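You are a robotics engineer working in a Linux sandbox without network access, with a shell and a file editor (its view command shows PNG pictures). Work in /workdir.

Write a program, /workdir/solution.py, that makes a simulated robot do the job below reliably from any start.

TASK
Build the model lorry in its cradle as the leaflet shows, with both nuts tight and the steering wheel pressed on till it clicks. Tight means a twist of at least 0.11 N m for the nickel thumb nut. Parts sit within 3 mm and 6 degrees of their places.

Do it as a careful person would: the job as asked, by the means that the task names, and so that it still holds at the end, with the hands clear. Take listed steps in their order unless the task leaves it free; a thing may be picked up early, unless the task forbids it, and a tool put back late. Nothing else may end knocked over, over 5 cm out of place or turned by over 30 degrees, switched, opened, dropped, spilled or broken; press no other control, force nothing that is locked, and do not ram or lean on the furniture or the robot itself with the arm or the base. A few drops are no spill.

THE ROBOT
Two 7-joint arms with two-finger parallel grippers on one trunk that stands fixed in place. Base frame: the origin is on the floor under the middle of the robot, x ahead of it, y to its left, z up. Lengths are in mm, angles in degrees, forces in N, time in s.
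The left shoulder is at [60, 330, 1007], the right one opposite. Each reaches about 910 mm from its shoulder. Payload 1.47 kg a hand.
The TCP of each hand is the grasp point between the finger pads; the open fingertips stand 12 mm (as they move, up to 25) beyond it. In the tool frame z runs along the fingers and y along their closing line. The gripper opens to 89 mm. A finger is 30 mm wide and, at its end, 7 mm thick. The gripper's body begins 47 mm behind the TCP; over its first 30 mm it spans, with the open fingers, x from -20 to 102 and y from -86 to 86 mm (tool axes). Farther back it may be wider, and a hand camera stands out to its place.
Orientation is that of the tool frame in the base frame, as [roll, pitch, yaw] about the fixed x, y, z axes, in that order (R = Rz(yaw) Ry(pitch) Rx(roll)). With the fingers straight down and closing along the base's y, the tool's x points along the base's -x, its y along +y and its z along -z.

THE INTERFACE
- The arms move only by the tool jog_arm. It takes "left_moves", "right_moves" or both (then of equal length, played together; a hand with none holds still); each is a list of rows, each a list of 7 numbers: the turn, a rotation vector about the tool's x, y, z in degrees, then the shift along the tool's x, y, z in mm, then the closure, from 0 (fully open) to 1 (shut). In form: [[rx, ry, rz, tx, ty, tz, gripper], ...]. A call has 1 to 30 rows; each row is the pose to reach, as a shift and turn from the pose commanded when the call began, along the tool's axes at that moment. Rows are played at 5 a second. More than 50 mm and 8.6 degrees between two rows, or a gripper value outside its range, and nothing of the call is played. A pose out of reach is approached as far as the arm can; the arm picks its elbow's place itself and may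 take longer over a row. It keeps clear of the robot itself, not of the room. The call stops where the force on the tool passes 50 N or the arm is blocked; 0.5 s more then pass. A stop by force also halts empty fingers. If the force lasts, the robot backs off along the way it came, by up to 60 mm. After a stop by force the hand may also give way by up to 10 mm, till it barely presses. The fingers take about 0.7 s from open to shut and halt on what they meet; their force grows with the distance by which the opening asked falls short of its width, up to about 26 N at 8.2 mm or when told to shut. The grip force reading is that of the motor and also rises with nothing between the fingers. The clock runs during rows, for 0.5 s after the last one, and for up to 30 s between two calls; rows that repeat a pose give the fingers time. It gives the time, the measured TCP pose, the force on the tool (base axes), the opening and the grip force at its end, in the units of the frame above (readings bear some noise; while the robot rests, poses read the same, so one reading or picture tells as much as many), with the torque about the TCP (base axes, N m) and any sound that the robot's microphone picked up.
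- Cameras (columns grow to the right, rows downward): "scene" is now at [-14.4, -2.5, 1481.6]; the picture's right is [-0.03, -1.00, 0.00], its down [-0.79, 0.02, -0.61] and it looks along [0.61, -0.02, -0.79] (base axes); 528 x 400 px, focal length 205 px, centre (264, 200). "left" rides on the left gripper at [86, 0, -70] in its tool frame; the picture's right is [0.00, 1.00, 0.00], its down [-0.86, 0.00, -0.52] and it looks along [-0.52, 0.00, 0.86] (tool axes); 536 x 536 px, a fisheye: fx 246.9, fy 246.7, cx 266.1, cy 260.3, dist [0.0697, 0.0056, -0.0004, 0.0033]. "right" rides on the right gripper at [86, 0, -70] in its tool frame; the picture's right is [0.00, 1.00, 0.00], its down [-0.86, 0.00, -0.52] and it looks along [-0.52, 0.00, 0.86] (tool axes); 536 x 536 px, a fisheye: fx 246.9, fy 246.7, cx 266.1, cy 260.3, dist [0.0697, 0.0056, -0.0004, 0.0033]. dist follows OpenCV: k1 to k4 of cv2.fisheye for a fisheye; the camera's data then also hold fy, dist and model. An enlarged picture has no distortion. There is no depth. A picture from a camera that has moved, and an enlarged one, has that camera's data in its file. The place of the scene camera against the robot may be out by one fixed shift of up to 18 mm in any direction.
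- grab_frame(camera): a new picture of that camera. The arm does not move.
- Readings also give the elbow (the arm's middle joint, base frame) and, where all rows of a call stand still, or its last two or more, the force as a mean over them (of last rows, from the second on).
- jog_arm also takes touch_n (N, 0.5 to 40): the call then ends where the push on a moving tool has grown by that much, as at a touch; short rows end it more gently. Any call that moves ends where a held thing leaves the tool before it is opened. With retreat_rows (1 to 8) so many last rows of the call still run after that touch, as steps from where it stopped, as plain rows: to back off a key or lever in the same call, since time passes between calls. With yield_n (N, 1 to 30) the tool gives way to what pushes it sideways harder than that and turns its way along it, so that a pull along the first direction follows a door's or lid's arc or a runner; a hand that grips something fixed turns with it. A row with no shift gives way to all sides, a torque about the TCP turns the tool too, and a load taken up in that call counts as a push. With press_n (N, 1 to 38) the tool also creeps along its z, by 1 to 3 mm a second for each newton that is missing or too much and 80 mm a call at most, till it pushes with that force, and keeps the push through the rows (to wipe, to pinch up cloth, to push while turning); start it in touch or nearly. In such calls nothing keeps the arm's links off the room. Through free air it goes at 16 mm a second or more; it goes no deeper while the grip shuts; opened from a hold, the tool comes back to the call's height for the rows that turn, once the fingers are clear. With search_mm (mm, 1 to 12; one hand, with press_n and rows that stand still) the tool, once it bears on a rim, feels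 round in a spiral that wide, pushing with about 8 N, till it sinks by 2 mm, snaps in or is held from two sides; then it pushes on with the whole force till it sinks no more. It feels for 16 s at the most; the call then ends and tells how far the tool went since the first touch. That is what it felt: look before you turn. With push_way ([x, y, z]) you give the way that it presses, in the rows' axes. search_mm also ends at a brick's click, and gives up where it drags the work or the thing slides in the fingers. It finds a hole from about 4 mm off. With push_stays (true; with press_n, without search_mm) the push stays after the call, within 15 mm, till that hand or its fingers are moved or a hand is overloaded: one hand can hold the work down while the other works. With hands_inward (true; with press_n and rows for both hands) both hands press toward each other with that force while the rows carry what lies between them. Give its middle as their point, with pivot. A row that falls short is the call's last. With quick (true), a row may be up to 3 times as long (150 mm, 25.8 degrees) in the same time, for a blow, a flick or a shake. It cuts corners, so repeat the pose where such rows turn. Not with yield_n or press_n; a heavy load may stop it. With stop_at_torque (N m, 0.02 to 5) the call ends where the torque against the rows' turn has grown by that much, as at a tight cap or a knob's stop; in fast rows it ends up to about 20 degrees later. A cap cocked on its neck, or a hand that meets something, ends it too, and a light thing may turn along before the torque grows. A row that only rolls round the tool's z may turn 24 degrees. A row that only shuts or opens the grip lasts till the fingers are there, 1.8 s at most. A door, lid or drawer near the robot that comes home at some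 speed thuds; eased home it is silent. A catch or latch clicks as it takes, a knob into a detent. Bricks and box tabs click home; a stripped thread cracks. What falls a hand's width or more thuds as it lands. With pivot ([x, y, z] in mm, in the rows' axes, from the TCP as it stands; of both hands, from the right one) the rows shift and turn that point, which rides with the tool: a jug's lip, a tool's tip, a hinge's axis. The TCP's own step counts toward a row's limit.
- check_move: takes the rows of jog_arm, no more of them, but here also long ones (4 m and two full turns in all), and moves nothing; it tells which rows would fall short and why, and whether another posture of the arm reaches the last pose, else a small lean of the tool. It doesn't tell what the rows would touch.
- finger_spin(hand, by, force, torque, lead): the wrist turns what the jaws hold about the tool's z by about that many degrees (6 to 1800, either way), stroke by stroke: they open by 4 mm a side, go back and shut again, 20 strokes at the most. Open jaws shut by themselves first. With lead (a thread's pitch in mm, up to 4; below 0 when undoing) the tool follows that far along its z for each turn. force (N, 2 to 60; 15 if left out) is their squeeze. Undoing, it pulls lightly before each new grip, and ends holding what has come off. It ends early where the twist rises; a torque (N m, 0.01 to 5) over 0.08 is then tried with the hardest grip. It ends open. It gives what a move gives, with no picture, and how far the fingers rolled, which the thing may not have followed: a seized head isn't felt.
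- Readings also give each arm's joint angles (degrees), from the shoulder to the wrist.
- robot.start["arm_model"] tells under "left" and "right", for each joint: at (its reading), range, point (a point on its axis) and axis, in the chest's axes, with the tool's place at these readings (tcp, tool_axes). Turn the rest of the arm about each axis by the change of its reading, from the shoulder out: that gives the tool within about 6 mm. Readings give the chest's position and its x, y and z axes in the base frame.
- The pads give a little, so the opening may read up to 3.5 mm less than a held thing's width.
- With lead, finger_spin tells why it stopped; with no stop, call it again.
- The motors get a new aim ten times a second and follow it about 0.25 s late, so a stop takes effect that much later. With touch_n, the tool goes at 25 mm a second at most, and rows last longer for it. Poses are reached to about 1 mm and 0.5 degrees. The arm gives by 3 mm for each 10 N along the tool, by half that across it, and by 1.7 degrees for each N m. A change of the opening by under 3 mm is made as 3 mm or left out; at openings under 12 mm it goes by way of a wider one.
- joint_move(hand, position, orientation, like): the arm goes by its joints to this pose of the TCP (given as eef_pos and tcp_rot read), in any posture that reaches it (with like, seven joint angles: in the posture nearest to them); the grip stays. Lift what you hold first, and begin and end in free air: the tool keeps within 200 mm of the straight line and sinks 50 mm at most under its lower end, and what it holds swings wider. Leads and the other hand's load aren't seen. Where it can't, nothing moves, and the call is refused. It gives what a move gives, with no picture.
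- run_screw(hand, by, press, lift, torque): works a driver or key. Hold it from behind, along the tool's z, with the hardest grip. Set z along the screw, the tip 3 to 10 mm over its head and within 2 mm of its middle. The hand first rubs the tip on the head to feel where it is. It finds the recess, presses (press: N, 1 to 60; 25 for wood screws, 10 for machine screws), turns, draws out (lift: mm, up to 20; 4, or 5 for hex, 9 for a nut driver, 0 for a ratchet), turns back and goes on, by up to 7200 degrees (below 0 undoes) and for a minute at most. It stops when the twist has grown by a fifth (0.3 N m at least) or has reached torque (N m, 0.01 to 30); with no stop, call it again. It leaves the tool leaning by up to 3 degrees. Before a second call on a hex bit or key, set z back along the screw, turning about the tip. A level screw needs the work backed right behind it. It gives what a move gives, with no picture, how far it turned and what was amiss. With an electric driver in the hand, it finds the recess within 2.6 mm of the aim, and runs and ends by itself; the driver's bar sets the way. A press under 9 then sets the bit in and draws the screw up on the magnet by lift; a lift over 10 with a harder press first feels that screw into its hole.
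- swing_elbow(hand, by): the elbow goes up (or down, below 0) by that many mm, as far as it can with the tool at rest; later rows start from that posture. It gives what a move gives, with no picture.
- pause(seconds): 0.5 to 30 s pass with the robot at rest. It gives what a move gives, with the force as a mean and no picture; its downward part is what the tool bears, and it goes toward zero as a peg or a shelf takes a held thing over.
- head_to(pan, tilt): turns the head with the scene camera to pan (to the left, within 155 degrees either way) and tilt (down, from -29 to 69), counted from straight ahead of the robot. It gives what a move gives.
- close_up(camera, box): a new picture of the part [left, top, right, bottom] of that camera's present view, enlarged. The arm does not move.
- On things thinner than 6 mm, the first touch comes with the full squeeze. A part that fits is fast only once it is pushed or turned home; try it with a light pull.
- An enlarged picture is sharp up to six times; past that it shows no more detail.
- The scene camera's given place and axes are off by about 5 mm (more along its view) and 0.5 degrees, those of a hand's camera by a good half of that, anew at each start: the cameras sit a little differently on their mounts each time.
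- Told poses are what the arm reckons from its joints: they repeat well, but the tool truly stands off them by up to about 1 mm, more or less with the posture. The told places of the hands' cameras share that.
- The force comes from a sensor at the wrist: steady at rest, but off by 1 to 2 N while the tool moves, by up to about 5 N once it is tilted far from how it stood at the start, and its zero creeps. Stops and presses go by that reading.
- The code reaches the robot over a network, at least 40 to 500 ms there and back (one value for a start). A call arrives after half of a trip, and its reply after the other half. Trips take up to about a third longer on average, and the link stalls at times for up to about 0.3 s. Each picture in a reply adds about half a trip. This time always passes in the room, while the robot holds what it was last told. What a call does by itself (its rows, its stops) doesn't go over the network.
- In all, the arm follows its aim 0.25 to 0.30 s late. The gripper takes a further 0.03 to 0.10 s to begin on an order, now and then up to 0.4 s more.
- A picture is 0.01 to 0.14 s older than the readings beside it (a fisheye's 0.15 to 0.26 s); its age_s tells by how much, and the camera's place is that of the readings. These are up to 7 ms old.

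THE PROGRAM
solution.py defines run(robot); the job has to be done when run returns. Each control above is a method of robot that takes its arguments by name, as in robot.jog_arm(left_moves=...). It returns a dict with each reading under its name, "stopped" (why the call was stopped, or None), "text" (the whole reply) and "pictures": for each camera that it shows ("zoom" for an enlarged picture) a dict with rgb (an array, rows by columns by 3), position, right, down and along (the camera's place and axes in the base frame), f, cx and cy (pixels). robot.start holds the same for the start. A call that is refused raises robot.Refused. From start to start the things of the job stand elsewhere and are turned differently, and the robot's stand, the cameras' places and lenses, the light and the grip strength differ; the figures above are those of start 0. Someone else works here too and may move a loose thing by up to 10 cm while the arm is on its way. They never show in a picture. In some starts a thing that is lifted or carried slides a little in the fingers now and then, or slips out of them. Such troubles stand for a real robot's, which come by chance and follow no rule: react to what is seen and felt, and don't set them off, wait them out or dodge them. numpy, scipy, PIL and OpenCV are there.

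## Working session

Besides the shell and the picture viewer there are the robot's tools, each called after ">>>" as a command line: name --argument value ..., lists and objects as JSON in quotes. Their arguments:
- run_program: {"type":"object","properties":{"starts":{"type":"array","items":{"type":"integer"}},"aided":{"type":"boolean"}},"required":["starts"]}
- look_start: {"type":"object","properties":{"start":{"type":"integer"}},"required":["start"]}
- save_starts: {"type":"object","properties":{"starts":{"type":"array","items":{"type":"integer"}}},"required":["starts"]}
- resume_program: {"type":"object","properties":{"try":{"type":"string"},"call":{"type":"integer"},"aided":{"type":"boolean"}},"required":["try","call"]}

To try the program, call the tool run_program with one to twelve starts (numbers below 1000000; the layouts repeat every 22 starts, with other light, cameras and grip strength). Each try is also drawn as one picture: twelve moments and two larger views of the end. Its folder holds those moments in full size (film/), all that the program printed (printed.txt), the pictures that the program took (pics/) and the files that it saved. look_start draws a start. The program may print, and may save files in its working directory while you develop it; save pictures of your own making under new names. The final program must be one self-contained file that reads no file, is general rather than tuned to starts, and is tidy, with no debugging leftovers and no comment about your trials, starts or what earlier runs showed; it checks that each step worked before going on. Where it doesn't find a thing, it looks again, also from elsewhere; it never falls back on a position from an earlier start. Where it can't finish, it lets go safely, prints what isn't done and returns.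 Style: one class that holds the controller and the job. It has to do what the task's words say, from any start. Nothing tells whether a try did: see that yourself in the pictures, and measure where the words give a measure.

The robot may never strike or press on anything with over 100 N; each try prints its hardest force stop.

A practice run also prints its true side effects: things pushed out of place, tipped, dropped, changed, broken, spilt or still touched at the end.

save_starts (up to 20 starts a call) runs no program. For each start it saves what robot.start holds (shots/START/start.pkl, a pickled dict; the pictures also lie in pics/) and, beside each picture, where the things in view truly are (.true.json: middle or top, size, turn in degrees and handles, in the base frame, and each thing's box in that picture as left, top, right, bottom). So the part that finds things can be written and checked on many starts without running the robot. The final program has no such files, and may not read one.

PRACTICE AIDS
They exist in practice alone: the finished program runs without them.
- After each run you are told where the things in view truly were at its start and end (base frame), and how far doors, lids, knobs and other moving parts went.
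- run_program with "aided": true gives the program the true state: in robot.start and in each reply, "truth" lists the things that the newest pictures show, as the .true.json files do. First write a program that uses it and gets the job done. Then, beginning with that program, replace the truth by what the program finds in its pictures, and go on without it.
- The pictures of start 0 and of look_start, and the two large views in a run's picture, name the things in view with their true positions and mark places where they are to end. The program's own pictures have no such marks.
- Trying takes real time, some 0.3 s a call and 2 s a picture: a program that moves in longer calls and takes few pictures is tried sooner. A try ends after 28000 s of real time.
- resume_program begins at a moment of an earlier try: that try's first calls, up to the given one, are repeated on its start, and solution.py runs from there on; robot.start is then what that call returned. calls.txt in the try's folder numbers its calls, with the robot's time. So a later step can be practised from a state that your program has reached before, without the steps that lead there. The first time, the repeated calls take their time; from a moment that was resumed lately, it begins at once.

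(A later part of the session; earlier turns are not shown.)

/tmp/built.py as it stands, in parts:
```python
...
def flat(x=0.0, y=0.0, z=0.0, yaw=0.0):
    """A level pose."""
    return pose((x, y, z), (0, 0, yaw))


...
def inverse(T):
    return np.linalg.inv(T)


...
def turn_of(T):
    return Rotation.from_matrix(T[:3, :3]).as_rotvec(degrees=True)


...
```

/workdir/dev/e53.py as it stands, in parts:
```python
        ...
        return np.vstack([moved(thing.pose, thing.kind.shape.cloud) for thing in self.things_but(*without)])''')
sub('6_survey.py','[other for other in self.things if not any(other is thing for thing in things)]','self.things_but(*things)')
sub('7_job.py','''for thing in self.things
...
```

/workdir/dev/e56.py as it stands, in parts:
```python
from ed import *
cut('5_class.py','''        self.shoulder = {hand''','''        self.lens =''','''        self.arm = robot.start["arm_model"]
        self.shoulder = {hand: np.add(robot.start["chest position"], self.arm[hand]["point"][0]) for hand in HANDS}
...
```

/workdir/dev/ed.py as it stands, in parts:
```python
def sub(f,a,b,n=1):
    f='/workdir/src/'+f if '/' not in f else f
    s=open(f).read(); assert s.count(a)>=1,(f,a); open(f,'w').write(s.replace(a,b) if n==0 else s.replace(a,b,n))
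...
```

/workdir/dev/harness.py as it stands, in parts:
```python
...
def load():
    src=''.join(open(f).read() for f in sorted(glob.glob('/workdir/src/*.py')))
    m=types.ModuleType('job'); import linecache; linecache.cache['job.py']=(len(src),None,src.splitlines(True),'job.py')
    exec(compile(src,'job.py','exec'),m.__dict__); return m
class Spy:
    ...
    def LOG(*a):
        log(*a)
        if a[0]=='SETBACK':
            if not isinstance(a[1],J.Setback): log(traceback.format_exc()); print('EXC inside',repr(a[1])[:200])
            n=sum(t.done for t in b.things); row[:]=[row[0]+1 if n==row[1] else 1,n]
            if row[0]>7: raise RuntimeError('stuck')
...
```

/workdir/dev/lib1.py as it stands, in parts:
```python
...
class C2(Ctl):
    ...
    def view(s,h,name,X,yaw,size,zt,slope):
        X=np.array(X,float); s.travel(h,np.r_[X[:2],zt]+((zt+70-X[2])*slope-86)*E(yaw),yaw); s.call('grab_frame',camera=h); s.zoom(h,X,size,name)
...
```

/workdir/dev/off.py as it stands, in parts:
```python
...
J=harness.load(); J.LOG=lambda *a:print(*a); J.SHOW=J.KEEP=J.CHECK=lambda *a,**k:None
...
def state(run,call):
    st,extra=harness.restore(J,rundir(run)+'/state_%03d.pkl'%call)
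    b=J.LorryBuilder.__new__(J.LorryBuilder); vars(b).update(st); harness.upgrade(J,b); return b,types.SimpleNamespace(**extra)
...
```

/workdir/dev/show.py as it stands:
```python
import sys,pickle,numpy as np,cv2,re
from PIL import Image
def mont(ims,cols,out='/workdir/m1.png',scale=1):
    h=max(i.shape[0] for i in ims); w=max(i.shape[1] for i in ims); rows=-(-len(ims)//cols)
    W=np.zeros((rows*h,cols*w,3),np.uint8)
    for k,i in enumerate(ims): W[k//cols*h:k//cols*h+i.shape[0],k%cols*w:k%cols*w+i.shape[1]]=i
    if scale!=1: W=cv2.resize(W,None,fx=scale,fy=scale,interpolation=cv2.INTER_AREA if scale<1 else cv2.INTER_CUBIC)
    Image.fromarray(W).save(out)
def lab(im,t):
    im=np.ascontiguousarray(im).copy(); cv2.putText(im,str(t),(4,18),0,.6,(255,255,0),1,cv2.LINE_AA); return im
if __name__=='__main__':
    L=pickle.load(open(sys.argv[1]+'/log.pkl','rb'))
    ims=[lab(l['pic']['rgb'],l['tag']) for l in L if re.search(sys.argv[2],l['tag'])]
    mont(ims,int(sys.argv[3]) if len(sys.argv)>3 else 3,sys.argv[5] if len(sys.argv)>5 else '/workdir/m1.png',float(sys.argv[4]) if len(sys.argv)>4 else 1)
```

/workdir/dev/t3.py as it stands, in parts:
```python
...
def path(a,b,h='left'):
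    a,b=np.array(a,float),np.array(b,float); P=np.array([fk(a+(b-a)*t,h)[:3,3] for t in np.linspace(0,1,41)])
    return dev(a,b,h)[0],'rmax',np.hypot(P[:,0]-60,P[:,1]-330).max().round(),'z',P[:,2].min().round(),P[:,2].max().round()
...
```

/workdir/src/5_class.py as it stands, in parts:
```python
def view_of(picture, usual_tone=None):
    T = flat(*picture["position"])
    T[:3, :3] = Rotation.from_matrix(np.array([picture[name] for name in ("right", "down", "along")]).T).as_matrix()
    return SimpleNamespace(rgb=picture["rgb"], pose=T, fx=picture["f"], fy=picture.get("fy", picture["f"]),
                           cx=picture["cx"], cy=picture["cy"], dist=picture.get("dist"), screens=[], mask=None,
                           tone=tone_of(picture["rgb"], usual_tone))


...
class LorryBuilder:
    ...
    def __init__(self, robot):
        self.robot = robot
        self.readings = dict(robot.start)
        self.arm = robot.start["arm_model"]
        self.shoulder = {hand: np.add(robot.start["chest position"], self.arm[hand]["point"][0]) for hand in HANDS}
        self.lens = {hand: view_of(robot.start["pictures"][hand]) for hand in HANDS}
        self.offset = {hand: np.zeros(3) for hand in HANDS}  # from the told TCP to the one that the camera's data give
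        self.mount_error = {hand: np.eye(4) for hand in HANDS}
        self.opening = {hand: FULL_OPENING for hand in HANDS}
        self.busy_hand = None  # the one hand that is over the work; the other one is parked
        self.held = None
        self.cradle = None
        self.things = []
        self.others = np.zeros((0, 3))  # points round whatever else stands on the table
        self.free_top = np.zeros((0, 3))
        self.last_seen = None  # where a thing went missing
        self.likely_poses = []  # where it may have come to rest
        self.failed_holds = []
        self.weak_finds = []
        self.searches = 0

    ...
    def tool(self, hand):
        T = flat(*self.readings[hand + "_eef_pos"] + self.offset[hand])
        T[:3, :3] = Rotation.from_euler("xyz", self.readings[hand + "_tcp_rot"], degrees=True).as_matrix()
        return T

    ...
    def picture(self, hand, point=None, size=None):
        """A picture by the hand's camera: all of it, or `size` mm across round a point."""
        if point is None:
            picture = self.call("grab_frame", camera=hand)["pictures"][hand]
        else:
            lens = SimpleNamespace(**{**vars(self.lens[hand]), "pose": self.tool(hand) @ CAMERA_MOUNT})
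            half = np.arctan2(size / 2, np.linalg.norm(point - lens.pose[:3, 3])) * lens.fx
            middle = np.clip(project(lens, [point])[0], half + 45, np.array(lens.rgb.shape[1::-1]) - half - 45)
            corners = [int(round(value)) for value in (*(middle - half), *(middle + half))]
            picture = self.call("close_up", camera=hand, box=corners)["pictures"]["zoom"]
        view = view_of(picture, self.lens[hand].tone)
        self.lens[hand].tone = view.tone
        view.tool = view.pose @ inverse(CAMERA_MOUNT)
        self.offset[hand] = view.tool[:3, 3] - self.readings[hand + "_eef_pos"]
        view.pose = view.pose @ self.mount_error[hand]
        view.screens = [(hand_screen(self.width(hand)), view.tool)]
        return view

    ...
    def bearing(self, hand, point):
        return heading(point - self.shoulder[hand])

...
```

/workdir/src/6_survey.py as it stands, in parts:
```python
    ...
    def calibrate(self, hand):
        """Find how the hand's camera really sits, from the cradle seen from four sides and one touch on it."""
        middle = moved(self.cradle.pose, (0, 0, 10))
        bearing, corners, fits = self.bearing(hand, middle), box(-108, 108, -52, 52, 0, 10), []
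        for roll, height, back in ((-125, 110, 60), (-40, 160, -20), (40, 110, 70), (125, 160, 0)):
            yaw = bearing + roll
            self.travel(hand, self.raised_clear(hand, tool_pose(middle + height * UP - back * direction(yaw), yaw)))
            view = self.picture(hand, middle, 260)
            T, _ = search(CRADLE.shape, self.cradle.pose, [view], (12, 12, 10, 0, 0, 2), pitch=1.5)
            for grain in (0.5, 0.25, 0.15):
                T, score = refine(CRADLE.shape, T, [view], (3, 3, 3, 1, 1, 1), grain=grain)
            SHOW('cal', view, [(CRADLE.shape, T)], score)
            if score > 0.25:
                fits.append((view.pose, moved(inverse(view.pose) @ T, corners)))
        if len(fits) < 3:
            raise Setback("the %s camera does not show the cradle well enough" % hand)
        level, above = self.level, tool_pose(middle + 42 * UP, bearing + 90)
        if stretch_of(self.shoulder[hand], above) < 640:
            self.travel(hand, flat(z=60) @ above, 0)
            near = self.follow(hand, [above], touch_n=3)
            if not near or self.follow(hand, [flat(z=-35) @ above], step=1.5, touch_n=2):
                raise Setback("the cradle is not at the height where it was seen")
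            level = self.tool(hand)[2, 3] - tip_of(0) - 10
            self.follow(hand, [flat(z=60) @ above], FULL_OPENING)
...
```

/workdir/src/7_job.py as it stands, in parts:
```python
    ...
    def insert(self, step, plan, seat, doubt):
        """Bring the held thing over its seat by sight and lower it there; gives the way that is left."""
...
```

```bash
cd /workdir && for r in runs/062_start*; do echo $r $(grep -h "^cal \|cradle again" $r/log.txt | cut -c1-120 | tr '\n' '|' | sed 's/  */ /g'); done | cut -c1-330; grep -n "def cradle_shape" -A12 src/2_parts.py; sed -n 150,207p src/2_parts.py
```

```text
runs/062_start116 cradle again [630.72 -6.59 735.45] 89.98789342466738 0.5154885243877624|cal right [ -1.03 0.23 -5.14 0.01 -0.08 0.26 631.63 -4.67 90.02] 739.5616499001022 rms [0.11 0.24 0.66]|cal left [ -0.58 0.44 8.85 -0.02 0.39 0.02 631.33 -4.11 90.24] 740.0916342365215 rms [0.06 0.18 0.45]|
runs/062_start200 cradle again [ 430.71 -304.72 748.12] 90.09856209156762 0.679712614130366|cal right [ 0.14 -2.21 5.41 0.34 0.08 -0.16 432.58 -305.21 90.18] 740.4625480643394 rms [0.16 0.09 0.4|cal left [ 2.15 0.07 -5.54 -0.22 0.02 0.22 430.62 -305.98 89.67] 740.4625480643394 rms [0.12 0.09 0.33|
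runs/062_start201 cradle again [ 533.74 -355.16 736.55] 89.9353755758292 0.5594210498207114|cal right [ 0.56 1.36 -3.28 -0.01 0.1 -0.55 532.11 -354.82 90.12] 739.9210965596744 rms [0.17 0.12 0.3|cal left [ -3.9 -0.33 0.65 0.03 0.69 -0.68 533.71 -352.78 90.46] 739.9210965596744 rms [0.25 0.21 0.28|
runs/062_start202 cradle again [ 428.17 -350.74 739.72] 90.42722676568219 0.43546293061953073|cal right [ -0.59 0.3 -5.79 0.5 0.46 -0.38 431. -355.24 89.87] 739.7666645556493 rms [0.14 0.2 0.5|cal left [ -0.44 0.24 0.65 0.17 0.05 -0.49 431.07 -353.7 90.1 ] 739.7666645556493 rms [0.13 0.09 0.44|
runs/062_start203 cradle again [ 429.08 -356.76 736.78] 89.60137066059362 0.5870145176146673|cal right [ -1.01 0.34 -5.96 0.3 -0.18 -0.17 431.93 -355.17 90.02] 740.1990156422575 rms [0.1 0.1 0.3|cal left [ -0.29 0.01 4.24 -0.22 -0.1 0.1 431.32 -355.17 89.97] 740.1990156422575 rms [0.09 0.06 0.45|
runs/062_start204 cradle again [633.29 -2.99 729.83] 90.37532190980723 0.5141248104950313|cal right [ -1.32 1.22 -8.15 -0.01 0.42 -0.36 632.48 -4.25 90.14] 736.2937767236101 rms [0.2 0.09 0.38]|cal left [ -0.04 0.68 2.9 0.02 0.35 -0.02 632.43 -2.23 90.23] 740.8224423105033 rms [0.1 0.15 0.29]|
runs/062_start205 cradle again [629.35 123.79 748.84] 135.08528202908093 0.6136355917971479|cal left [ 0.94 -0.67 9.36 -0.03 -0.12 0.46 626.31 124.29 134.83] 740.2961762172233 rms [0.16 0.11 0.5 ]|cal right [ 2.25 2.75 2.66 0.14 -0.05 -0.3 627.3 124.89 134.91] 740.2961762172233 rms [0.1 0.11 0.42]|
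runs/062_start206 cradle again [480.32 48.94 740.51] 89.98843492091818 0.6116743398597855|cal left [ 1.59 -1.08 -2.27 0.27 0.01 -0.16 482.65 46. 90.23] 740.0054441253443 rms [0.16 0.14 0.23]|cal right [ 2.67 -2.45 -3.89 -0.09 0.35 0. 482.44 45.73 90.01] 740.1834904582364 rms [0.12 0.12 0.33]|
runs/062_start207 cradle again [ 433.11 -356.38 735.4 ] 89.91849127203967 0.5276461511050649|cal right [ -2.49 2.32 -3.84 0.01 -0.09 0.07 431.6 -353.87 90.13] 739.615139800878 rms [0.08 0.05 0.29|cal left [ -0.92 -1.51 2.91 0.07 -0.02 0.3 431.29 -353.34 90.16] 739.615139800878 rms [0.13 0.09 0.36]|
runs/062_start208 cradle again [ 433.37 -305.56 741.65] 89.99043280201086 0.5796672902220262|cal right [ 0.52 0.4 4.9 0.05 -0.06 -0.35 431.46 -305.23 90.13] 739.319733867891 rms [0.1 0.04 0.34|cal left [ -1.59 1.43 -0.87 -0.02 -0.03 -0.14 431.15 -305.28 89.85] 739.319733867891 rms [0.1 0.11 0.46]|
runs/062_start209 cradle again [ 537.24 -404.15 738.38] 89.99393530959148 0.5823698087604713|cal right [ 3.75 3.03 -0.25 -0.17 -0.18 -0.26 531.93 -405.43 90.05] 739.278541272888 rms [0.18 0.12 0.32|cal left [ -0.59 -2.05 0.53 0.06 0.09 -0.37 533.48 -404.83 90.25] 739.278541272888 rms [0.23 0.16 0.2 ]|
runs/062_start210 cradle again [624.59 -14.75 730.38] 134.82894902729868 0.4428201513399659|cal right [ -1.81 0.77 0.23 0.14 0.08 0.08 627.65 -17.04 135.03] 740.2434461492287 rms [0.04 0.06 0.31]|cal left [ 3.03 -1.81 -2.49 0.36 0. 0.11 627.71 -14.26 134.95] 740.3005588148728 rms [0.09 0.16 0.48]|
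24:def cradle_shape():
25-    base = np.vstack([oblong(-108, 108, -52, 52, 0, 2.5), oblong(-108, 108, -52, 52, 7.5, 2.5),
26-                      oblong(-105.6, 105.6, -49.6, 49.6, 10, 1.6)])
27-    chocks = mirrored([np.vstack([oblong(11, 20, 25, 44, 10), oblong(15, 20, 25, 44, 16)])], "x", "y")
28-    solids = [base, *mirrored([box(108, 123, -9, 9, 0, 4)], "x"), *(s + x * AHEAD for s in chocks for x in AXLES)]
29-    return make_shape(solids, marks=[(oblong(0, 44, 37, 49, 10), UP)], spacing=1.5)
30-
31-
32-def holder_shape():
33-    base = np.vstack([*(oblong(-54.7, 54.7, -71.8, 71.8, z, 2) for z in (0, 3)),
34-                      oblong(-53.7, 53.7, -70.8, 70.8, 4, 1.6)])
35-    cheeks = mirrored([box(-15.5, 15.5, 1.55, 4.85, 4, 11.7)], "y")
36-    return make_shape([base, *(cheek + y * LEFT for cheek in cheeks for y in (-54, -18, 18, 54))], spacing=1.5)
    alike = turns(UP, np.arange(0, 360, period))
    if flip is not None:
        alike = combined(alike, turns(flip, HALF_TURN, middle[2]))
    if spin is not None:
        alike = combined(alike, turns(spin, np.arange(-75, 91, 15), middle[2]))
    return SimpleNamespace(name=name, shape=shape, colour=colour, pinches=pinches, holds=None, count=count,
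                           period=period, alike=alike, spin=spin, middle=middle, sides=sides_of(shape),
                           clarity=clarity, size=np.linalg.norm(np.ptp(shape.corners, axis=0)))


HALF_TURN = (0, 180)
CRADLE = make_kind("cradle", cradle_shape(), "wood", period=360)
HOLDER = make_kind("board holder", holder_shape(), "wood")
WHEEL_SET = make_kind("wheel set", wheel_set_shape(), "black", [pinch("x", 4), pinch("x", 37.7)], 3, spin=LEFT)
CHASSIS = make_kind("chassis", chassis_shape(), "purple", [pinch("y", 44), pinch("z", 14, 16)], period=360)
BED = make_kind("load bed", bed_shape(), "cream", [pinch("y", 58), pinch("z", 1.5, 9.25)])
NUT = make_kind("nut", nut_shape(), "nickel", [pinch("y", 19)], 2, flip=LEFT, spin=UP, clarity=0.7)
END_BOARD = make_kind("end board", board_shape(20.7, 1), "purple",
                      [pinch("y", 1.8), pinch("x", 41.4), pinch("z", 28, 14)], 2, flip=LEFT)
SIDE_BOARD = make_kind("side board", board_shape(46.6, 3), "purple",
                       [pinch("y", 1.8), pinch("z", 28, 14)], 2, flip=LEFT)
SEAT = make_kind("seat", seat_shape(), "red", [pinch("y", 32), pinch("x", 12)], period=360)
BONNET = make_kind("bonnet", bonnet_shape(), "teal", [pinch("y", 32), pinch("x", 38)])
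RADIATOR = make_kind("radiator", radiator_shape(), "brass", [pinch("y", 36), pinch("x", 10)])
STEERING_WHEEL = make_kind("steering wheel", steering_wheel_shape(), "black",
                           [pinch("y", 19), pinch("y", 8.4)], spin=UP)
CAB = make_kind("cab", cab_shape(), "cream", [pinch("y", 48), pinch("x", 40)])
ROOF = make_kind("roof", roof_shape(), "teal", [pinch("y", 52), pinch("x", 44)])
LOOSE = (HOLDER, WHEEL_SET, CHASSIS, BED, NUT, SEAT, BONNET, RADIATOR, STEERING_WHEEL, CAB, ROOF)
BOARDS = (END_BOARD, SIDE_BOARD)
BOARDS_IN_HOLDER = ((SIDE_BOARD, -54), (SIDE_BOARD, -18), (END_BOARD, 18), (END_BOARD, 54))


def make_step(kind, guides, seats, entry, rest=0.0):
    """A step of the leaflet.

    guides: the kinds that its seats are sighted from; seats: its places in the first guide's frame;
    entry: how far above a seat it engages; rest: how far above it stands till it is fastened.
    """
    return SimpleNamespace(kind=kind, guides=guides, seats=seats, entry=entry, rest=rest)


FRONT = (CHASSIS, SEAT, BONNET, RADIATOR, STEERING_WHEEL)
LEAFLET = (
    make_step(WHEEL_SET, (CRADLE,), [flat(x, 0, 10) for x in AXLES], 7),
    make_step(CHASSIS, (CRADLE, WHEEL_SET), [flat(0, 0, 22)], 10),
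    make_step(BED, FRONT, [flat(-48, 0, 23)], 19),
    make_step(NUT, (BED,), [flat(x, 0, 10) for x in (-26, 26)], 10, rest=5.3),
    make_step(END_BOARD, (BED,), [flat(x, 0, 10, 90) for x in (-52.15, 52.15)], 16),
    make_step(SIDE_BOARD, (BED,), [flat(0, y, 10) for y in (-26.2, 26.2)], 16),
    make_step(SEAT, FRONT, [flat(19, 0, 23)], 9),
    make_step(BONNET, FRONT, [flat(70, 0, 23)], 9),
    make_step(RADIATOR, FRONT, [flat(95, 0, 23)], 31),
    make_step(STEERING_WHEEL, FRONT, [flat(38, 0, 45)], 9, rest=2),
    make_step(CAB, FRONT, [flat(29.9, 0, 17)], 31),
    make_step(ROOF, (CAB,), [flat(0, 0, 52)], 6),
)
RANK = {kind.name: number for number, kind in enumerate((CRADLE, *(step.kind for step in LEAFLET), HOLDER))}
```

```bash
cd /workdir && grep -n "cal right" -B14 -A22 runs/062_start204/log.txt | cut -c1-220
```

```text
29-40 71/72 jog_a r 2  [640.3, 55.3, 852.7] [-179.9, 0.1, -95.3] w 88.8 F [0.0, -0.1, -0.2] [32, 55, 3, 53, -3, 72, 130]  
30-41 73/76 jog_a r 16  [652.7, -9.0, 903.4] [180.0, 0.2, -10.4] w 88.8 F [0.1, 0.0, -0.2] [19, 47, 16, 60, -12, 75, 44]  
31-   cal 0.5
32-43 74/77 jog_a r 2  [652.8, -9.0, 903.3] [180.0, 0.2, -10.4] w 88.8 F [0.1, -0.3, -0.5] [19, 47, 16, 60, -12, 75, 44]  
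33-44 75/81 jog_a r 15  [610.6, -69.0, 853.3] [179.9, 0.1, 69.6] w 88.8 F [-0.1, -0.3, 0.0] [2, 37, 30, 89, -21, 59, -32]  
34-   cal 0.55
35-46 77/82 jog_a r 2  [610.6, -69.0, 853.3] [179.9, 0.1, 69.6] w 88.8 F [-0.3, -0.2, 0.0] [2, 37, 30, 89, -21, 59, -32]  
36-47 78/86 jog_a r 16  [633.3, -1.4, 903.5] [179.8, -0.2, 154.6] w 88.8 F [0.0, -0.7, 0.0] [4, 50, 44, 65, -33, 77, -109]  
37-   cal 0.53
38-49 80/87 jog_a r 2  [633.2, -1.4, 903.4] [179.8, -0.2, 154.6] w 88.8 F [-0.1, -0.4, 0.0] [4, 50, 44, 65, -33, 77, -109]  
39-50 81/90 jog_a r 9  [632.2, -2.4, 845.1] [-179.8, 0.5, 119.7] w 0.0 F [0.1, -0.3, -0.3] [7, 51, 37, 71, -30, 68, -75]  
40-51 82/93 jog_a r 3 {'touch_n': 3} [631.0, -2.3, 785.3] [179.9, 0.1, 119.7] w 0.0 F [0.4, 0.1, 0.1] [7, 55, 35, 74, -32, 61, -74]  
41-52 83/96 jog_a r 25 {'touch_n': 2} [630.8, -2.1, 774.4] [180.0, 0.1, 119.7] w 0.0 F [-0.1, 0.0, 0.4] [8, 56, 34, 74, -33, 60, -73] stopped in row 9 (right hand): the force on the tool changed by as muc 
42-53 84/97 jog_a r 3  [630.9, -3.1, 846.0] [179.9, 0.0, 119.8] w 88.8 F [-0.1, 0.1, -0.2] [7, 50, 36, 72, -29, 67, -75]  
43:cal right [ -1.32   1.22  -8.15  -0.01   0.42  -0.36 632.48  -4.25  90.14] 736.2937767236101 rms [0.2  0.09 0.38]
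44-54 84/98 jog_a r 2  [630.6, -3.1, 845.5] [180.0, 0.0, 119.8] w 88.8 F [0.1, -0.2, 0.0] [7, 50, 36, 72, -29, 67, -75]  
45-55 86/104 jog_a r 28  [205.7, -589.6, 1097.7] [-180.0, 0.2, -60.2] w 88.8 F [0.4, -0.1, -0.6] [-61, -34, 0, 126, 0, 88, -1]  
46-56 86/105 jog_a l 2  [341.7, 430.9, 1095.8] [-179.5, 0.0, 20.0] w 88.8 F [0.1, 0.0, 0.1] [-17, -34, -2, 127, -1, 88, 2]  
47-57 88/112 jog_a l 28  [687.4, 19.9, 856.2] [-179.8, -0.3, -155.3] w 88.8 F [-0.1, -0.2, -0.1] [18, 58, 18, 49, -16, 75, -123]  
48-   cal 0.6
49-59 90/113 jog_a l 2  [687.4, 19.9, 856.4] [-179.8, -0.3, -155.3] w 88.8 F [-0.2, -0.1, -0.2] [18, 58, 18, 49, -16, 75, -123]  
50-60 91/117 jog_a l 16  [639.3, -24.1, 905.0] [-179.8, 0.2, -70.4] w 88.8 F [0.0, -0.2, -0.6] [28, 48, 6, 57, -5, 75, -37]  
51-   cal 0.63
52-62 93/118 jog_a l 2  [639.3, -24.1, 905.1] [-179.8, 0.2, -70.4] w 88.8 F [0.0, -0.5, -0.6] [28, 48, 6, 57, -5, 75, -37]  
53-63 94/122 jog_a l 15  [562.7, -16.7, 856.3] [179.9, -0.1, 9.4] w 88.8 F [0.0, 0.1, -0.2] [40, 33, -7, 90, 5, 57, 41]  
54-   cal 0.58
55-65 96/123 jog_a l 2  [562.7, -16.7, 856.1] [179.9, -0.1, 9.4] w 88.8 F [0.1, 0.2, -0.2] [40, 33, -7, 90, 5, 57, 41]  
56-66 98/126 jog_a l 16  [633.1, -6.2, 905.9] [179.9, -0.1, 95.0] w 88.8 F [0.1, -0.1, -0.3] [43, 45, -22, 64, 16, 73, 118]  
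57-   cal 0.6
58-68 100/128 jog_a l 2  [633.1, -6.3, 905.9] [179.9, -0.1, 95.0] w 88.8 F [0.1, -0.3, -0.2] [43, 45, -22, 64, 16, 73, 118]  
59-69 102/131 jog_a l 9  [631.7, -4.9, 848.1] [-180.0, 0.1, 59.5] w 0.0 F [0.0, 0.0, -0.2] [41, 46, -17, 71, 14, 65, 83]  
60-70 103/134 jog_a l 3 {'touch_n': 3} [633.2, -4.3, 787.8] [-180.0, 0.1, 59.5] w 0.0 F [-0.1, 0.0, 0.3] [41, 51, -16, 73, 15, 58, 82]  
61-71 104/137 jog_a l 25 {'touch_n': 2} [633.0, -4.3, 774.9] [-180.0, 0.1, 59.5] w 0.0 F [-0.7, -1.0, 1.9] [41, 52, -16, 73, 15, 57, 82] stopped in row 12 (left hand): the force on the tool changed by as muc 
62-72 104/138 jog_a l 3  [633.4, -4.3, 847.3] [179.6, 0.0, 59.6] w 88.8 F [0.1, -0.2, -0.3] [41, 46, -17, 71, 13, 64, 83]  
63-cal left [ -0.04   0.68   2.9    0.02   0.35  -0.02 632.43  -2.23  90.23] 740.8224423105033 rms [0.1  0.15 0.29]
64-found nut [811.8  -68.06 736.29] 0.0 0.94
65-found radiator [594.87 177.86 736.29] 107.9 0.94
```

```bash
cd /workdir && cat dev/off.py | head -40; ls runs/062_start204 | head; ls runs/062_start204/pics | head -30; sed -n 1,30p runs/062_start204/log.txt | cut -c1-200
```

```text
import sys,pickle,glob,types,time,cv2; sys.path.insert(0,'/workdir/dev')
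import harness,numpy as np
from show import mont,lab
J=harness.load(); J.LOG=lambda *a:print(*a); J.SHOW=J.KEEP=J.CHECK=lambda *a,**k:None
def rundir(run): return min(glob.glob('/workdir/runs/%s*'%run),key=len)
def state(run,call):
    st,extra=harness.restore(J,rundir(run)+'/state_%03d.pkl'%call)
    b=J.LorryBuilder.__new__(J.LorryBuilder); vars(b).update(st); harness.upgrade(J,b); return b,types.SimpleNamespace(**extra)
def dbg(run,pat): return [pickle.load(open(f,'rb')) for f in sorted(glob.glob(rundir(run)+'/dbg/'+pat+'*.pkl'))]
def draw(view,items,screens=(),col=(255,0,255)):
    im=view.rgb.copy()
    for sh,T in items:
        for u in J.visible_edges(sh,T,view,screens,600).pixels: cv2.circle(im,tuple(np.round(u*8).astype(int)),6,col,-1,cv2.LINE_AA,3)
    return im
calls.txt
dbg
film
film.png
log.txt
pics
printed.txt
solution.py
state_000.pkl
state_072.pkl
000_left.json
000_left.png
000_right.json
000_right.png
000_scene.json
000_scene.png
005_left.json
005_left.png
006_right.json
006_right.png
017_left.json
017_left.png
018_zoom.json
018_zoom.png
022_left.json
022_left.png
023_zoom.json
023_zoom.png
030_right.json
030_right.png
031_zoom.json
031_zoom.png
034_right.json
034_right.png
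035_zoom.json
035_zoom.png
039_right.json
039_right.png
040_zoom.json
040_zoom.png
cradle [626.3   -8.25 742.22] 88.03486556462275 0.26984548879484094
1 9/10 jog_a l 26  [409.1, 299.1, 1106.5] [-180.0, -25.1, -4.7] w 88.8 F [-0.2, -0.8, -0.3] [-4, -46, 7, 140, 7, 60, -6]  
2 11/16 jog_a r 26  [408.4, -299.6, 1106.9] [179.9, -25.1, 5.1] w 88.8 F [0.8, -1.0, -1.0] [21, -46, -11, 140, -12, 61, 11]  
cradle [636.07  -4.16 735.22] 89.61113596397236 0.3682255814070135
5 21/20 jog_a l 2  [409.3, 299.1, 1106.6] [-180.0, -25.2, -4.7] w 88.8 F [0.0, -1.2, -0.3] [-4, -46, 6, 140, 7, 60, -6]  
6 21/21 jog_a l 2  [409.3, 299.1, 1106.6] [-180.0, -25.2, -4.7] w 88.8 F [-0.1, -1.0, -0.3] [-4, -46, 6, 140, 7, 60, -6]  
7 22/24 jog_a l 9  [341.5, 432.8, 1095.6] [-179.8, 0.0, 19.9] w 88.8 F [0.1, 0.1, -0.4] [-17, -34, -2, 126, -1, 88, 1]  
8 23/25 jog_a r 2  [408.6, -300.1, 1106.8] [179.9, -25.1, 5.1] w 88.8 F [0.8, -1.1, -1.2] [21, -46, -11, 140, -12, 61, 10]  
9 23/26 jog_a r 2  [408.6, -300.1, 1106.8] [179.9, -25.1, 5.1] w 88.8 F [0.8, -1.2, -1.3] [21, -46, -11, 140, -12, 61, 10]  
10 24/29 jog_a r 14  [208.0, -589.2, 1100.0] [-179.8, 0.1, -60.1] w 88.8 F [0.3, -0.2, 0.1] [-8, -44, -32, 125, -22, 95, 26]  
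11 24/30 jog_a l 2  [341.4, 432.8, 1095.6] [-179.8, 0.0, 19.9] w 88.8 F [0.0, -0.4, 0.0] [-17, -34, -2, 126, -1, 88, 1]  
12 25/33 jog_a l 10  [504.1, 251.8, 1085.0] [179.7, -15.1, -9.3] w 88.8 F [0.2, -0.9, -0.3] [-4, -18, 12, 120, 5, 62, -3]  
15 27/34 jog_a l 2  [504.0, 251.9, 1085.1] [179.7, -15.1, -9.3] w 88.8 F [0.2, -0.9, -0.2] [-4, -18, 12, 120, 5, 62, -3]  
16 28/36 jog_a l 11  [759.3, 247.8, 1084.1] [-180.0, -14.8, -6.7] w 88.8 F [0.0, -0.8, -0.1] [2, 42, 11, 42, -8, 82, 3]  
19 31/38 jog_a l 2  [759.2, 247.8, 1084.3] [-180.0, -14.9, -6.7] w 88.8 F [0.1, -0.8, -0.2] [2, 42, 11, 42, -8, 82, 3]  
20 31/41 jog_a l 15  [341.5, 431.0, 1095.8] [-179.5, 0.0, 20.0] w 88.8 F [0.2, -0.3, -0.2] [-17, -34, -2, 127, -1, 88, 2]  
21 32/42 jog_a r 2  [208.4, -589.3, 1099.9] [-179.8, 0.1, -60.1] w 88.8 F [0.0, 0.0, -0.2] [-8, -44, -32, 125, -22, 95, 26]  
22 33/47 jog_a r 22  [710.5, -54.5, 1088.7] [179.9, -15.0, 22.8] w 88.8 F [0.6, -1.1, -0.9] [23, 44, 0, 38, 0, 83, 0]  
25 35/48 jog_a r 2  [710.5, -54.5, 1089.0] [179.9, -15.1, 22.8] w 88.8 F [0.8, -0.7, -0.8] [23, 44, 0, 38, 0, 83, 0]  
26 35/51 jog_a r 9  [501.8, -53.4, 1089.5] [-180.0, -15.0, 32.2] w 88.8 F [0.3, -0.4, -1.3] [27, -4, 4, 106, 0, 63, 0]  
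29 37/52 jog_a r 2  [501.9, -53.3, 1089.9] [-180.0, -15.0, 32.2] w 88.8 F [0.3, -0.7, -1.0] [27, -4, 4, 106, 0, 63, 0]  
30 38/55 jog_a r 12  [700.2, -284.0, 1088.9] [180.0, -14.8, 4.2] w 88.8 F [0.4, -0.9, -0.7] [13, 22, -12, 73, 5, 70, -3]  
33 40/56 jog_a r 2  [700.3, -284.2, 1089.0] [180.0, -14.8, 4.1] w 88.8 F [0.3, -0.8, -0.6] [13, 22, -12, 73, 5, 70, -3]  
34 41/59 jog_a r 10  [470.4, -287.0, 1087.9] [-179.9, -14.9, 6.5] w 88.8 F [0.5, -0.9, -0.9] [16, -25, -8, 126, -4, 64, 3]  
cradle again [633.29  -2.99 729.83] 90.37532190980723 0.5141248104950313
37 68/67 jog_a r 2  [470.5, -287.0, 1088.0] [-179.9, -14.9, 6.5] w 88.8 F [0.6, -0.8, -0.8] [16, -25, -8, 126, -4, 64, 3]  
38 70/71 jog_a r 18  [640.4, 55.4, 852.7] [-179.9, 0.1, -95.4] w 88.8 F [0.1, 0.1, -0.3] [32, 55, 3, 53, -3, 72, 130]  
   cal 0.56
40 71/72 jog_a r 2  [640.3, 55.3, 852.7] [-179.9, 0.1, -95.3] w 88.8 F [0.0, -0.1, -0.2] [32, 55, 3, 53, -3, 72, 130]  
41 73/76 jog_a r 16  [652.7, -9.0, 903.4] [180.0, 0.2, -10.4] w 88.8 F [0.1, 0.0, -0.2] [19, 47, 16, 60, -12, 75, 44]  
```

```bash
cd /workdir && cat runs/062_start204/pics/049_zoom.json 2>/dev/null | head -40; ls runs/062_start204/pics | sed -n 30,50p; grep -n "CAMERA_MOUNT =" -B2 -A3 src/*.py; grep -n "def call\|eef_pos" dev/harness.py | head; cat > /tmp/o.py <<'E'
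import sys; sys.path.insert(0,'/workdir/dev')
from off import *
import glob,re
for d in sorted(glob.glob('/workdir/runs/062_start*')):
    f=sorted(glob.glob(d+'/state_*.pkl'))
    out=[]
    for x in (f[1],f[len(f)//2],f[-1]):
        b,e=state(d.split('/')[-1],int(x[-7:-4]) if x[-8]=='_' else int(x[-8:-4]))
        out.append(np.r_[b.offset['left'],b.offset['right']].round(1))
    print(d[-3:],*out)
E
python3 /tmp/o.py
```

```text
040_zoom.png
043_right.json
043_right.png
044_zoom.json
044_zoom.png
048_zoom.json
048_zoom.png
052_zoom.json
052_zoom.png
056_zoom.json
056_zoom.png
060_zoom.json
060_zoom.png
073_zoom.json
073_zoom.png
076_zoom.json
076_zoom.png
080_zoom.json
080_zoom.png
084_zoom.json
084_zoom.png
src/4_plan.py-7-FULL_OPENING = 89.0
src/4_plan.py-8-MOST_TILT = 76
src/4_plan.py:9:CAMERA_MOUNT = pose((86.3, 0, -70.2), (0, -31.13, 0)) @ flat(yaw=90)
src/4_plan.py-10-
src/4_plan.py-11-
src/4_plan.py-12-def tool_pose(position, yaw, lean=0.0, side=0.0):
21:            if h+'_eef_pos' in r:
23:                s.log(s.n,'%.0f/%.0f'%(time.time()-s.t0,r['t']),name[:5],h[0],len(k.get(h+'_moves',[])),opt or '',r[h+'_eef_pos'],r[h+'_tcp_rot'],'w',r[h+'_gripper_width'],'F',r[h+'_force'],np.round(r[h+'_joint angles']).astype(int).tolist(),(r['stopped'] or '')[:70],extra or '')
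116 [-1.2  0.4  0.2 -0.6  0.2  0.2] [-0.7  0.4  0.5 -0.5  0.3 -0.2] [-1.3  0.   0.4 -0.5  0.3  0.2]
200 [-0.7 -0.3 -0.2 -0.3 -0.4  0.1] [-0.7 -0.4 -0.2 -0.2  0.2 -0.2] [-0.7 -0.4 -0.2 -0.6  0.1 -0. ]
201 [ 0.3  0.9  0.6  0.1  0.4 -0.1] [0.3 0.9 0.6 0.2 0.4 0.2] [ 0.3  0.9  0.6  0.3  0.5 -0.1]
202 [-1.1  0.3  0.4 -0.6  0.2 -0.3] [-1.1  0.3  0.4 -0.4  0.5 -0.2] [-1.1  0.3  0.4 -0.4  0.1 -0.1]
203 [-0.2 -0.8  0.3 -0.3 -0.5  0.2] [-0.2 -0.8  0.3 -0.7  0.   0. ] [-0.2 -0.8  0.3 -0.3  0.4 -0. ]
204 [-0.1  1.1  0.4  2.3 -0.1 -3.6] [ 0.   1.1  0.4  2.2  0.8 -3.6] [-0.2  0.9  0.4  0.2 -1.7 -3.6]
205 [-1.2  0.6  0.5 -0.   0.4  0.1] [-0.9  0.3  0.2 -0.3  0.3 -0. ] [-1.   0.6  0.5 -0.3  0.3 -0. ]
206 [ 0.2  1.2  0.   0.4  0.6 -0. ] [ 0.3  0.8  0.3  0.2  0.2 -0.2] [ 0.   0.9  0.2  0.3  0.5 -0.4]
207 [-0.7  1.3  0.5 -0.4  0.5 -0.2] [-0.7  1.3  0.5 -0.3  0.7  0. ] [-0.7  1.3  0.5 -0.3  0.7  0.2]
208 [-1.  -0.5  0.5 -0.5 -0.3 -0.4] [-1.2 -0.2  0.4 -0.4 -0.1  0.2] [-1.2 -0.2  0.4 -0.6 -0.  -0.3]
209 [ 1.  -0.9  0.3  0.3 -0.3 -0.2] [ 1.  -0.9  0.3  0.3 -0.5 -0. ] [ 1.  -0.9  0.3  0.3 -0.4 -0. ]
210 [0.4 0.9 0.5 0.2 0.2 0.2] [ 0.6  1.5  0.5  0.4  0.3 -0. ] [ 0.8  0.9  0.4 -0.1  0.   0.1]
```

```bash
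cd /workdir && cat > /tmp/o2.py <<'E'
import sys; sys.path.insert(0,'/workdir/dev')
from off import *
import glob,pickle
from scipy.spatial.transform import Rotation as R
np.set_printoptions(suppress=True,linewidth=150)
A=[]
for d in sorted(glob.glob('/workdir/shots/*/start.pkl')):
    s=pickle.load(open(d,'rb')); row=[]
    for h in ('left','right'):
        T=np.eye(4); T[:3,3]=s[h+'_eef_pos']; T[:3,:3]=R.from_euler('xyz',s[h+'_tcp_rot'],degrees=True).as_matrix()
        v=J.view_of(s['pictures'][h])
        M=np.linalg.inv(T)@v.pose
        row+=list(M[:3,3]-J.CAMERA_MOUNT[:3,3])+list(J.turn_of(np.linalg.inv(J.CAMERA_MOUNT)@M))
    A.append(row)
    if np.abs(np.array(row)[[0,1,2,6,7,8]]).max()>1.5: print(d.split('/')[-2],np.round(row,2))
A=np.array(A); print(len(A)); print(np.median(A,0).round(2)); print(A.std(0).round(2)); print(np.percentile(abs(A),90,axis=0).round(2))
E
python3 /tmp/o2.py; cat runs/062_start204/pics/000_right.json | tr -d ' \n'; echo;  cat runs/062_start203/pics/000_right.json | tr -d ' \n'
```

```text
1 [-1.6  -0.1  -0.3  -0.   -0.05  0.01 -0.52  0.07  0.35  0.   -0.05 -0.01]
10 [-1.42  0.73  2.65  0.02  0.06  0.07 -0.2   0.45 -0.1   0.04  0.02  0.08]
1041 [-1.6  -0.2  -0.4  -0.   -0.    0.01 -0.82 -0.05 -0.25 -0.01 -0.01 -0.  ]
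82
[-0.25 -0.3  -0.35 -0.    0.    0.01 -0.01 -0.04  0.1  -0.01  0.   -0.  ]
[0.79 0.85 0.37 0.06 0.05 0.06 0.38 0.39 0.17 0.06 0.05 0.06]
[1.2  1.25 0.6  0.1  0.08 0.1  0.59 0.65 0.3  0.1  0.09 0.12]
{"position":[356.6,-141.4,1103.6],"right":[-0.0011,1.0,0.0002],"down":[0.8553,0.0008,0.5181],"along":[0.5181,0.0008,-0.8553],"f":246.9,"cx":266.1,"cy":260.3,"fy":246.7,"dist":[0.0697,0.0056,-0.0004,0.0033],"model":"fisheye","age_s":0.256}
{"position":[347.3,-465.6,1136.1],"right":[-0.0016,1.0,0.0003],"down":[0.8557,0.0012,0.5175],"along":[0.5175,0.0011,-0.8557],"f":246.9,"cx":266.1,"cy":260.3,"fy":246.7,"dist":[0.0697,0.0056,-0.0004,0.0033],"model":"fisheye","age_s":0.192}
```

```bash
cd /workdir/dev && grep -n "def upgrade" -A12 harness.py; cat > /tmp/e.py <<'E'
import sys; sys.path.insert(0,'/workdir/dev')
from ed import *
sub('5_class.py','''        self.mount_error = {hand: np.eye(4) for hand in HANDS}
        self.opening''','''        self.mount = {hand: CAMERA_MOUNT for hand in HANDS}  # where the camera's data have it on the hand
        self.mount_error = {hand: np.eye(4) for hand in HANDS}  # from there to where it really is
        self.opening''')
sub('5_class.py','view.tool = view.pose @ inverse(CAMERA_MOUNT)','view.tool = view.pose @ inverse(self.mount[hand])')
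sub('6_survey.py','''        bearing, corners, fits = self.bearing(hand, middle), box(-108, 108, -52, 52, 0, 10), []
''','''        bearing, corners, fits, offsets = self.bearing(hand, middle), box(-108, 108, -52, 52, 0, 10), [], []
''')
sub('6_survey.py','''            view = self.picture(hand, middle, 260)
''','''            view = self.picture(hand, middle, 260)
            offsets.append(self.offset[hand] @ view.tool[:3, :3])
''')
sub('6_survey.py','''        if len(fits) < 3:
''','''        shift = np.mean(offsets, axis=0)  # the part of the offset that turns with the hand belongs to the mount
        self.mount[hand] = flat(*shift) @ self.mount[hand]
        self.offset[hand] = self.offset[hand] - view.tool[:3, :3] @ shift
        LOG('mount shift', hand, shift.round(2))
        if len(fits) < 3:
''')
E
cat ed.py | head -20; python3 /tmp/e.py
```

```text
67:def upgrade(J,b):
68-    for k,v in dict(weak_finds=[],failed_holds=[],searches=0,likely_poses=[]).items(): vars(b).setdefault(k,v)
69-    for v in b.lens.values():
70-        if 'tone' not in vars(v): v.tone=J.tone_of(v.rgb); v.mask=None
71-    for t in b.things: vars(t).setdefault('untouched',True)
72-    if 'arm' not in vars(b): b.arm=pickle.load(open(sorted(glob.glob('/workdir/shots/*/start.pkl'))[0],'rb'))['arm_model']
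73-def inject(J,b,spy,p,seed):
74-    """dev: open the jaws at a random moment of a carry, on the move"""
75-    rng=np.random.default_rng(seed); call=b.call; st={}
76-    def wrapped(name,**k):
77-        if b.held is None: st.clear()
78-        elif name=='jog_arm' and len(k)==1:
79-            (key,rows),=k.items(); hand=key[:-6]
def sub(f,a,b,n=1):
    f='/workdir/src/'+f if '/' not in f else f
    s=open(f).read(); assert s.count(a)>=1,(f,a); open(f,'w').write(s.replace(a,b) if n==0 else s.replace(a,b,n))
def cut(f,start,end,new):
    f='/workdir/src/'+f if '/' not in f else f
    s=open(f).read(); i=s.index(start); j=s.index(end,i) if end else len(s); open(f,'w').write(s[:i]+new+s[j:])
```

```bash
cd /workdir && for s in 116 207 210; do echo == $s; python3 dev/ev.py 062_start$s | grep -n "SETBACK" -B9 -A3 | cut -c1-190 | head -70; done
```

```text
== 116
65-152 kept 0.62
66-155 down -0.7
67-157 placed chassis [0.73 0.73 0.73 0.72]
68-157 sits [-0.4 -0.11 0.03] [0.09 0.52 -0.04] aside 0.2 rise 1.0
69-157 sits [-0.4 -0.11 0.03] [0.09 0.52 -0.04] aside 0.2 rise 1.0
70-157 plan load bed (right, c6.3 w58, tip, [0, 0, 5], [41.76, -0, -0], [90.02, -0, 0], goal 0 room 20.0) 
71-162 refit load bed [0.76 0.76 0.76] [-0.08 1.28 -0.23] 0.06
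72-162 plan load bed (right, c5.5 w58, tip, [0, 0, 5], [41.82, -0, -0], [90.02, -0, 0], goal 0 room 20.0) 
73-168 grasp [0.45 -0.39 0.59]
74:170 SETBACK the load bed slipped out of the fingers
75-173 search load bed [[537.9, -322.78, 748.52], [540.35, -321.74, 749.56], [658.47, -154.16, 748.13]]
76-182 locate load bed 0.93 [538.01 -323.11 748.52] 0.0
77-182 sits [-270.97 93.93 -45] [0 0 -56.3] aside 286.8 rise -45.0
--
99-230 sits [0.35 -0.52 0.36] [-0.09 0.64 0.06] aside 0.7 rise 0.5
100-230 sits [0.35 -0.52 0.36] [-0.09 0.64 0.06] aside 0.7 rise 0.5
101-280 placed nut [0.37 0.37 0.38 0.16]
102-284 placed nut [0.41 0.41 0.41 0.41]
103-284 sits [-0.14 0.1 0.67] [-0.35 -0.31 -0] aside 0.2 rise 0.7
104-284 sits [-0.14 0.1 0.67] [-0.35 -0.31 -0] aside 0.2 rise 0.7
105-284 plan nut (right, c13.2 w19, tip, [7.48, -0, 2.16], [180, -20, -0], [-88.51, -20, 0], goal 0 room 16.0) 
106-288 refit nut [0.48 0.48 0.48] [-0.77 -0.01 0.12] 0.0
107-288 plan nut (right, c13.2 w19, tip, [7.48, -0, 2.16], [180, -20, -0], [-88.51, -20, 0], goal 0 room 15.3) 
108:296 SETBACK the fingers missed the nut
109-299 search nut [[776.12, 2.42, 744.15], [985.14, -0.91, 748.35], [950.79, 36.78, 748.47], [776.49, 1.92, 749.32]]
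110-310 locate nut 0.64 [776.31 2.61 744.15] 0.0
111-310 sits [78.41 -145.39 -59.66] [-0 0 -7.34] aside 165.2 rise -59.7
--
236-629 kept 0.63
237-632 kept 0.54
238-635 down -0.2
239-637 placed roof [0.51 0.6 0.51 0.51]
240-640 placed roof [0.6 0.6 0.37 0.37]
241-640 sits [1.7 4.97 -1.55] [-0.54 -0.23 -0.76] aside 5.3 rise -1.2
242-643 placed roof [0.6 0.59 0.59 0.59]
243-643 sits [1.61 1.78 -4.79] [0.12 0.14 -0.68] aside 2.4 rise -4.7
244-643 sits [1.61 1.78 -4.79] [0.12 0.14 -0.68] aside 2.4 rise -4.7
245:643 SETBACK the roof is not home
246-645 plan roof None (+16)
247-645 drag left [-31.82 31.82 0] 2.2025710764264055 ([628.55, 28.49, 844.39], 0, 0)
248-652 search roof [[630.5, 24.93, 823.33], [602.69, 49.65, 791.41]]
249-661 locate roof 0.7 [620.74 24.51 842.27] 8.09
250-661 sits [2.98 13.36 -2.81] [-8.08 -0.3 -1.4] aside 14.8 rise 0.9
251-664 placed cab [0.33 0.36 0.37 0.25]
252-667 placed cab [0.34 0.25 0.35 0.24]
253-670 placed cab [0.27 0.28 0.29 0.26]
254:670 SETBACK the cab has been knocked off its seat
255-672 plan roof (left, c2.2 w44, tip, [-0, -0.88, 4.99], [-0.36, -1.92, 0.4], [-0.36, -1.92, 0.4], goal 0 room 15.0) 
256-674 refit roof [0.68 0.68 0.69] [-0.34 -0.08 -0.18] 0.12
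257-674 plan roof (left, c2.1 w44, tip, [-0, -0.88, 4.99], [-0.24, -1.92, 0.4], [-0.36, -1.92, 0.4], goal 0 room 15.0) 
== 207
23-62 found steering wheel [548.08 -482.23 739.62] -0.1 0.7
24-62 found wheel set [263.55 -187.49 739.62] 4.4 0.69
25-62 found wheel set [329.03 -49.6 739.62] 87.6 0.68
26-62 found wheel set [529.07 -297.4 739.62] 86.4 0.65
27-62 found cab [582.95 -102.22 739.62] 130.8 0.64
28-62 plan wheel set (right, c2.6 w4, tip, [0, 0, 12.22], [-3.58, -0, 0], [0.13, -0, 0], goal 0 room 19.2) (+2)
29-67 refit wheel set [0.68 0.68 0.68] [-0.6 -0.62 -0.3] -0.01
30-67 plan wheel set (right, c2.0 w4, tip, [0, 0, 12.22], [-3.59, 0, 0], [0.13, -0, 0], goal 0 room 19.4) 
31-73 grasp [-0.5 0.62 -0.31]
32:76 SETBACK the wheel set slipped out of the fingers
33-79 search wheel set [[401.79, -283.57, 759.56]]
34-88 locate wheel set 0.69 [399.72 -284.3 763.73] 8.96
35-88 sits [1.77 28.77 -4.66] [-8.95 -0.41 -0.38] aside 31.8 rise 1.1
--
194-485 kept 0.73
195-488 kept 0.82
196-492 down -0.0
197-494 placed radiator [0.76 0.76 0.77 0.72]
198-494 sits [0.1 -0.12 0.61] [0.18 -0.76 -0.2] aside 0.4 rise 0.7
199-494 sits [0.1 -0.12 0.61] [0.18 -0.76 -0.2] aside 0.4 rise 0.7
200-494 plan steering wheel (right, c10.2 w19, tip, [6.35, -0, 6.39], [-150.07, -10, 0], [90.47, -10, 0], goal 0 room 9.4) 
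201-497 refit steering wheel [0.83 0.83 0.83] [-1.3 1.14 -0] 0.0
202-497 plan steering wheel (right, c10.0 w19, tip, [8.32, -0, 6.74], [-150.07, -10, 0], [90.47, -10, 0], goal 0 room 10.7) 
203:505 SETBACK the fingers missed the steering wheel
204-508 search steering wheel [[581.47, -526.14, 747.62], [583.4, -524.34, 749.47]]
205-517 locate steering wheel 0.89 [580.96 -525.74 747.62] 0.0
206-517 sits [-211.54 -147.53 -67.8] [0 0 -1.82] aside 257.9 rise -67.8
207-520 placed radiator [0.54 0.54 0.54 0.7]
208-520 sits [-1.94 -1.76 4.52] [0.93 4.96 0.38] aside 2.5 rise 5.2
209-523 placed radiator [0.68 0.68 0.68 0.68]
210-523 sits [0.01 0.01 -0.15] [-0 -0.35 -0.21] aside 0.2 rise -0.1
211-523 sits [0.01 0.01 -0.15] [-0 -0.35 -0.21] aside 0.2 rise -0.1
212-523 plan steering wheel (right, c12.5 w19, tip, [8.66, -0, 7.44], [-166.35, -20, 0], [90.39, -20, 0], goal 0 room 4.6) 
213-526 refit steering wheel [0.86 0.86 0.86] [-0.91 -0.22 -0.04] 0.0
214-526 plan steering wheel (right, c11.7 w19, tip, [8.66, -0, 7.44], [-166.35, -20, 0], [90.39, -20, 0], goal 0 room 5.3) 
215-532 grasp [-0.4 0.16 0.34]
216:535 SETBACK the steering wheel slipped out of the fingers
217-538 search steering wheel [[556.67, -460.6, 747.62], [555.85, -459.89, 749.23]]
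218-547 locate steering wheel 0.82 [555.69 -460.33 747.93] 52.26
219-547 sits [-150.53 -126.72 -64.92] [-28.65 43.75 6.91] aside 192.0 rise -60.1
== 210
32-80 grasp [-0.11 -0.06 -0.31]
33-82 kept 0.44
34-85 kept 0.47
35-88 down 0.3
36-90 placed wheel set [0.59 0.59 0.43 0.33]
37-90 sits [-0.22 -0.46 -0.27] [-0.18 -0.07 -0.29] aside 0.5 rise -0.1
38-90 sits [-0.22 -0.46 -0.27] [-0.18 -0.07 -0.29] aside 0.5 rise -0.1
39-90 plan wheel set (right, c2.6 w4, tip, [0, 0, 12.22], [-67.83, 0, -0], [45.12, -0, 0], goal 0 room 20.0) (+1)
40-95 refit wheel set [0.01 0.02 0.12] [22.02 3.1 -0.04] -3.57
41:95 SETBACK the wheel set is not where it was
42-101 search wheel set [[361.33, 98.58, 758.93], [361.32, 98.59, 758.93], [362.21, 98.12, 750.05]]
43-110 locate wheel set 0.67 [361.41 99.13 758.78] 75.5
44-110 sits [294.78 107.34 -10.15] [-0.28 0.45 64.87] aside 313.8 rise -10.0
--
118-356 grasp [-0.67 0.37 0.19]
119-358 kept 0.64
120-358 apparent 3.48 SLID
121-361 kept 0.76
122-365 down -0.1
123-367 placed end board [0.58 0.55 0.58 0.58]
124-367 sits [-0.11 -0.06 0.04] [0.23 -0.02 1.88] aside 0.2 rise 0.1
125-370 placed end board [0.44 0.34 0.38 0.38]
126-373 placed end board [0.43 0.4 0.39 0.42]
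127:373 SETBACK the end board is not home
128-377 search end board [[629.53, -19.73, 804.91]]
129-386 locate end board 0.5 [627.38 -19.83 808.72] 14.48
130-386 sits [1.64 -95.91 0.22] [14.48 0.21 2.62] aside 99.4 rise 0.5
```

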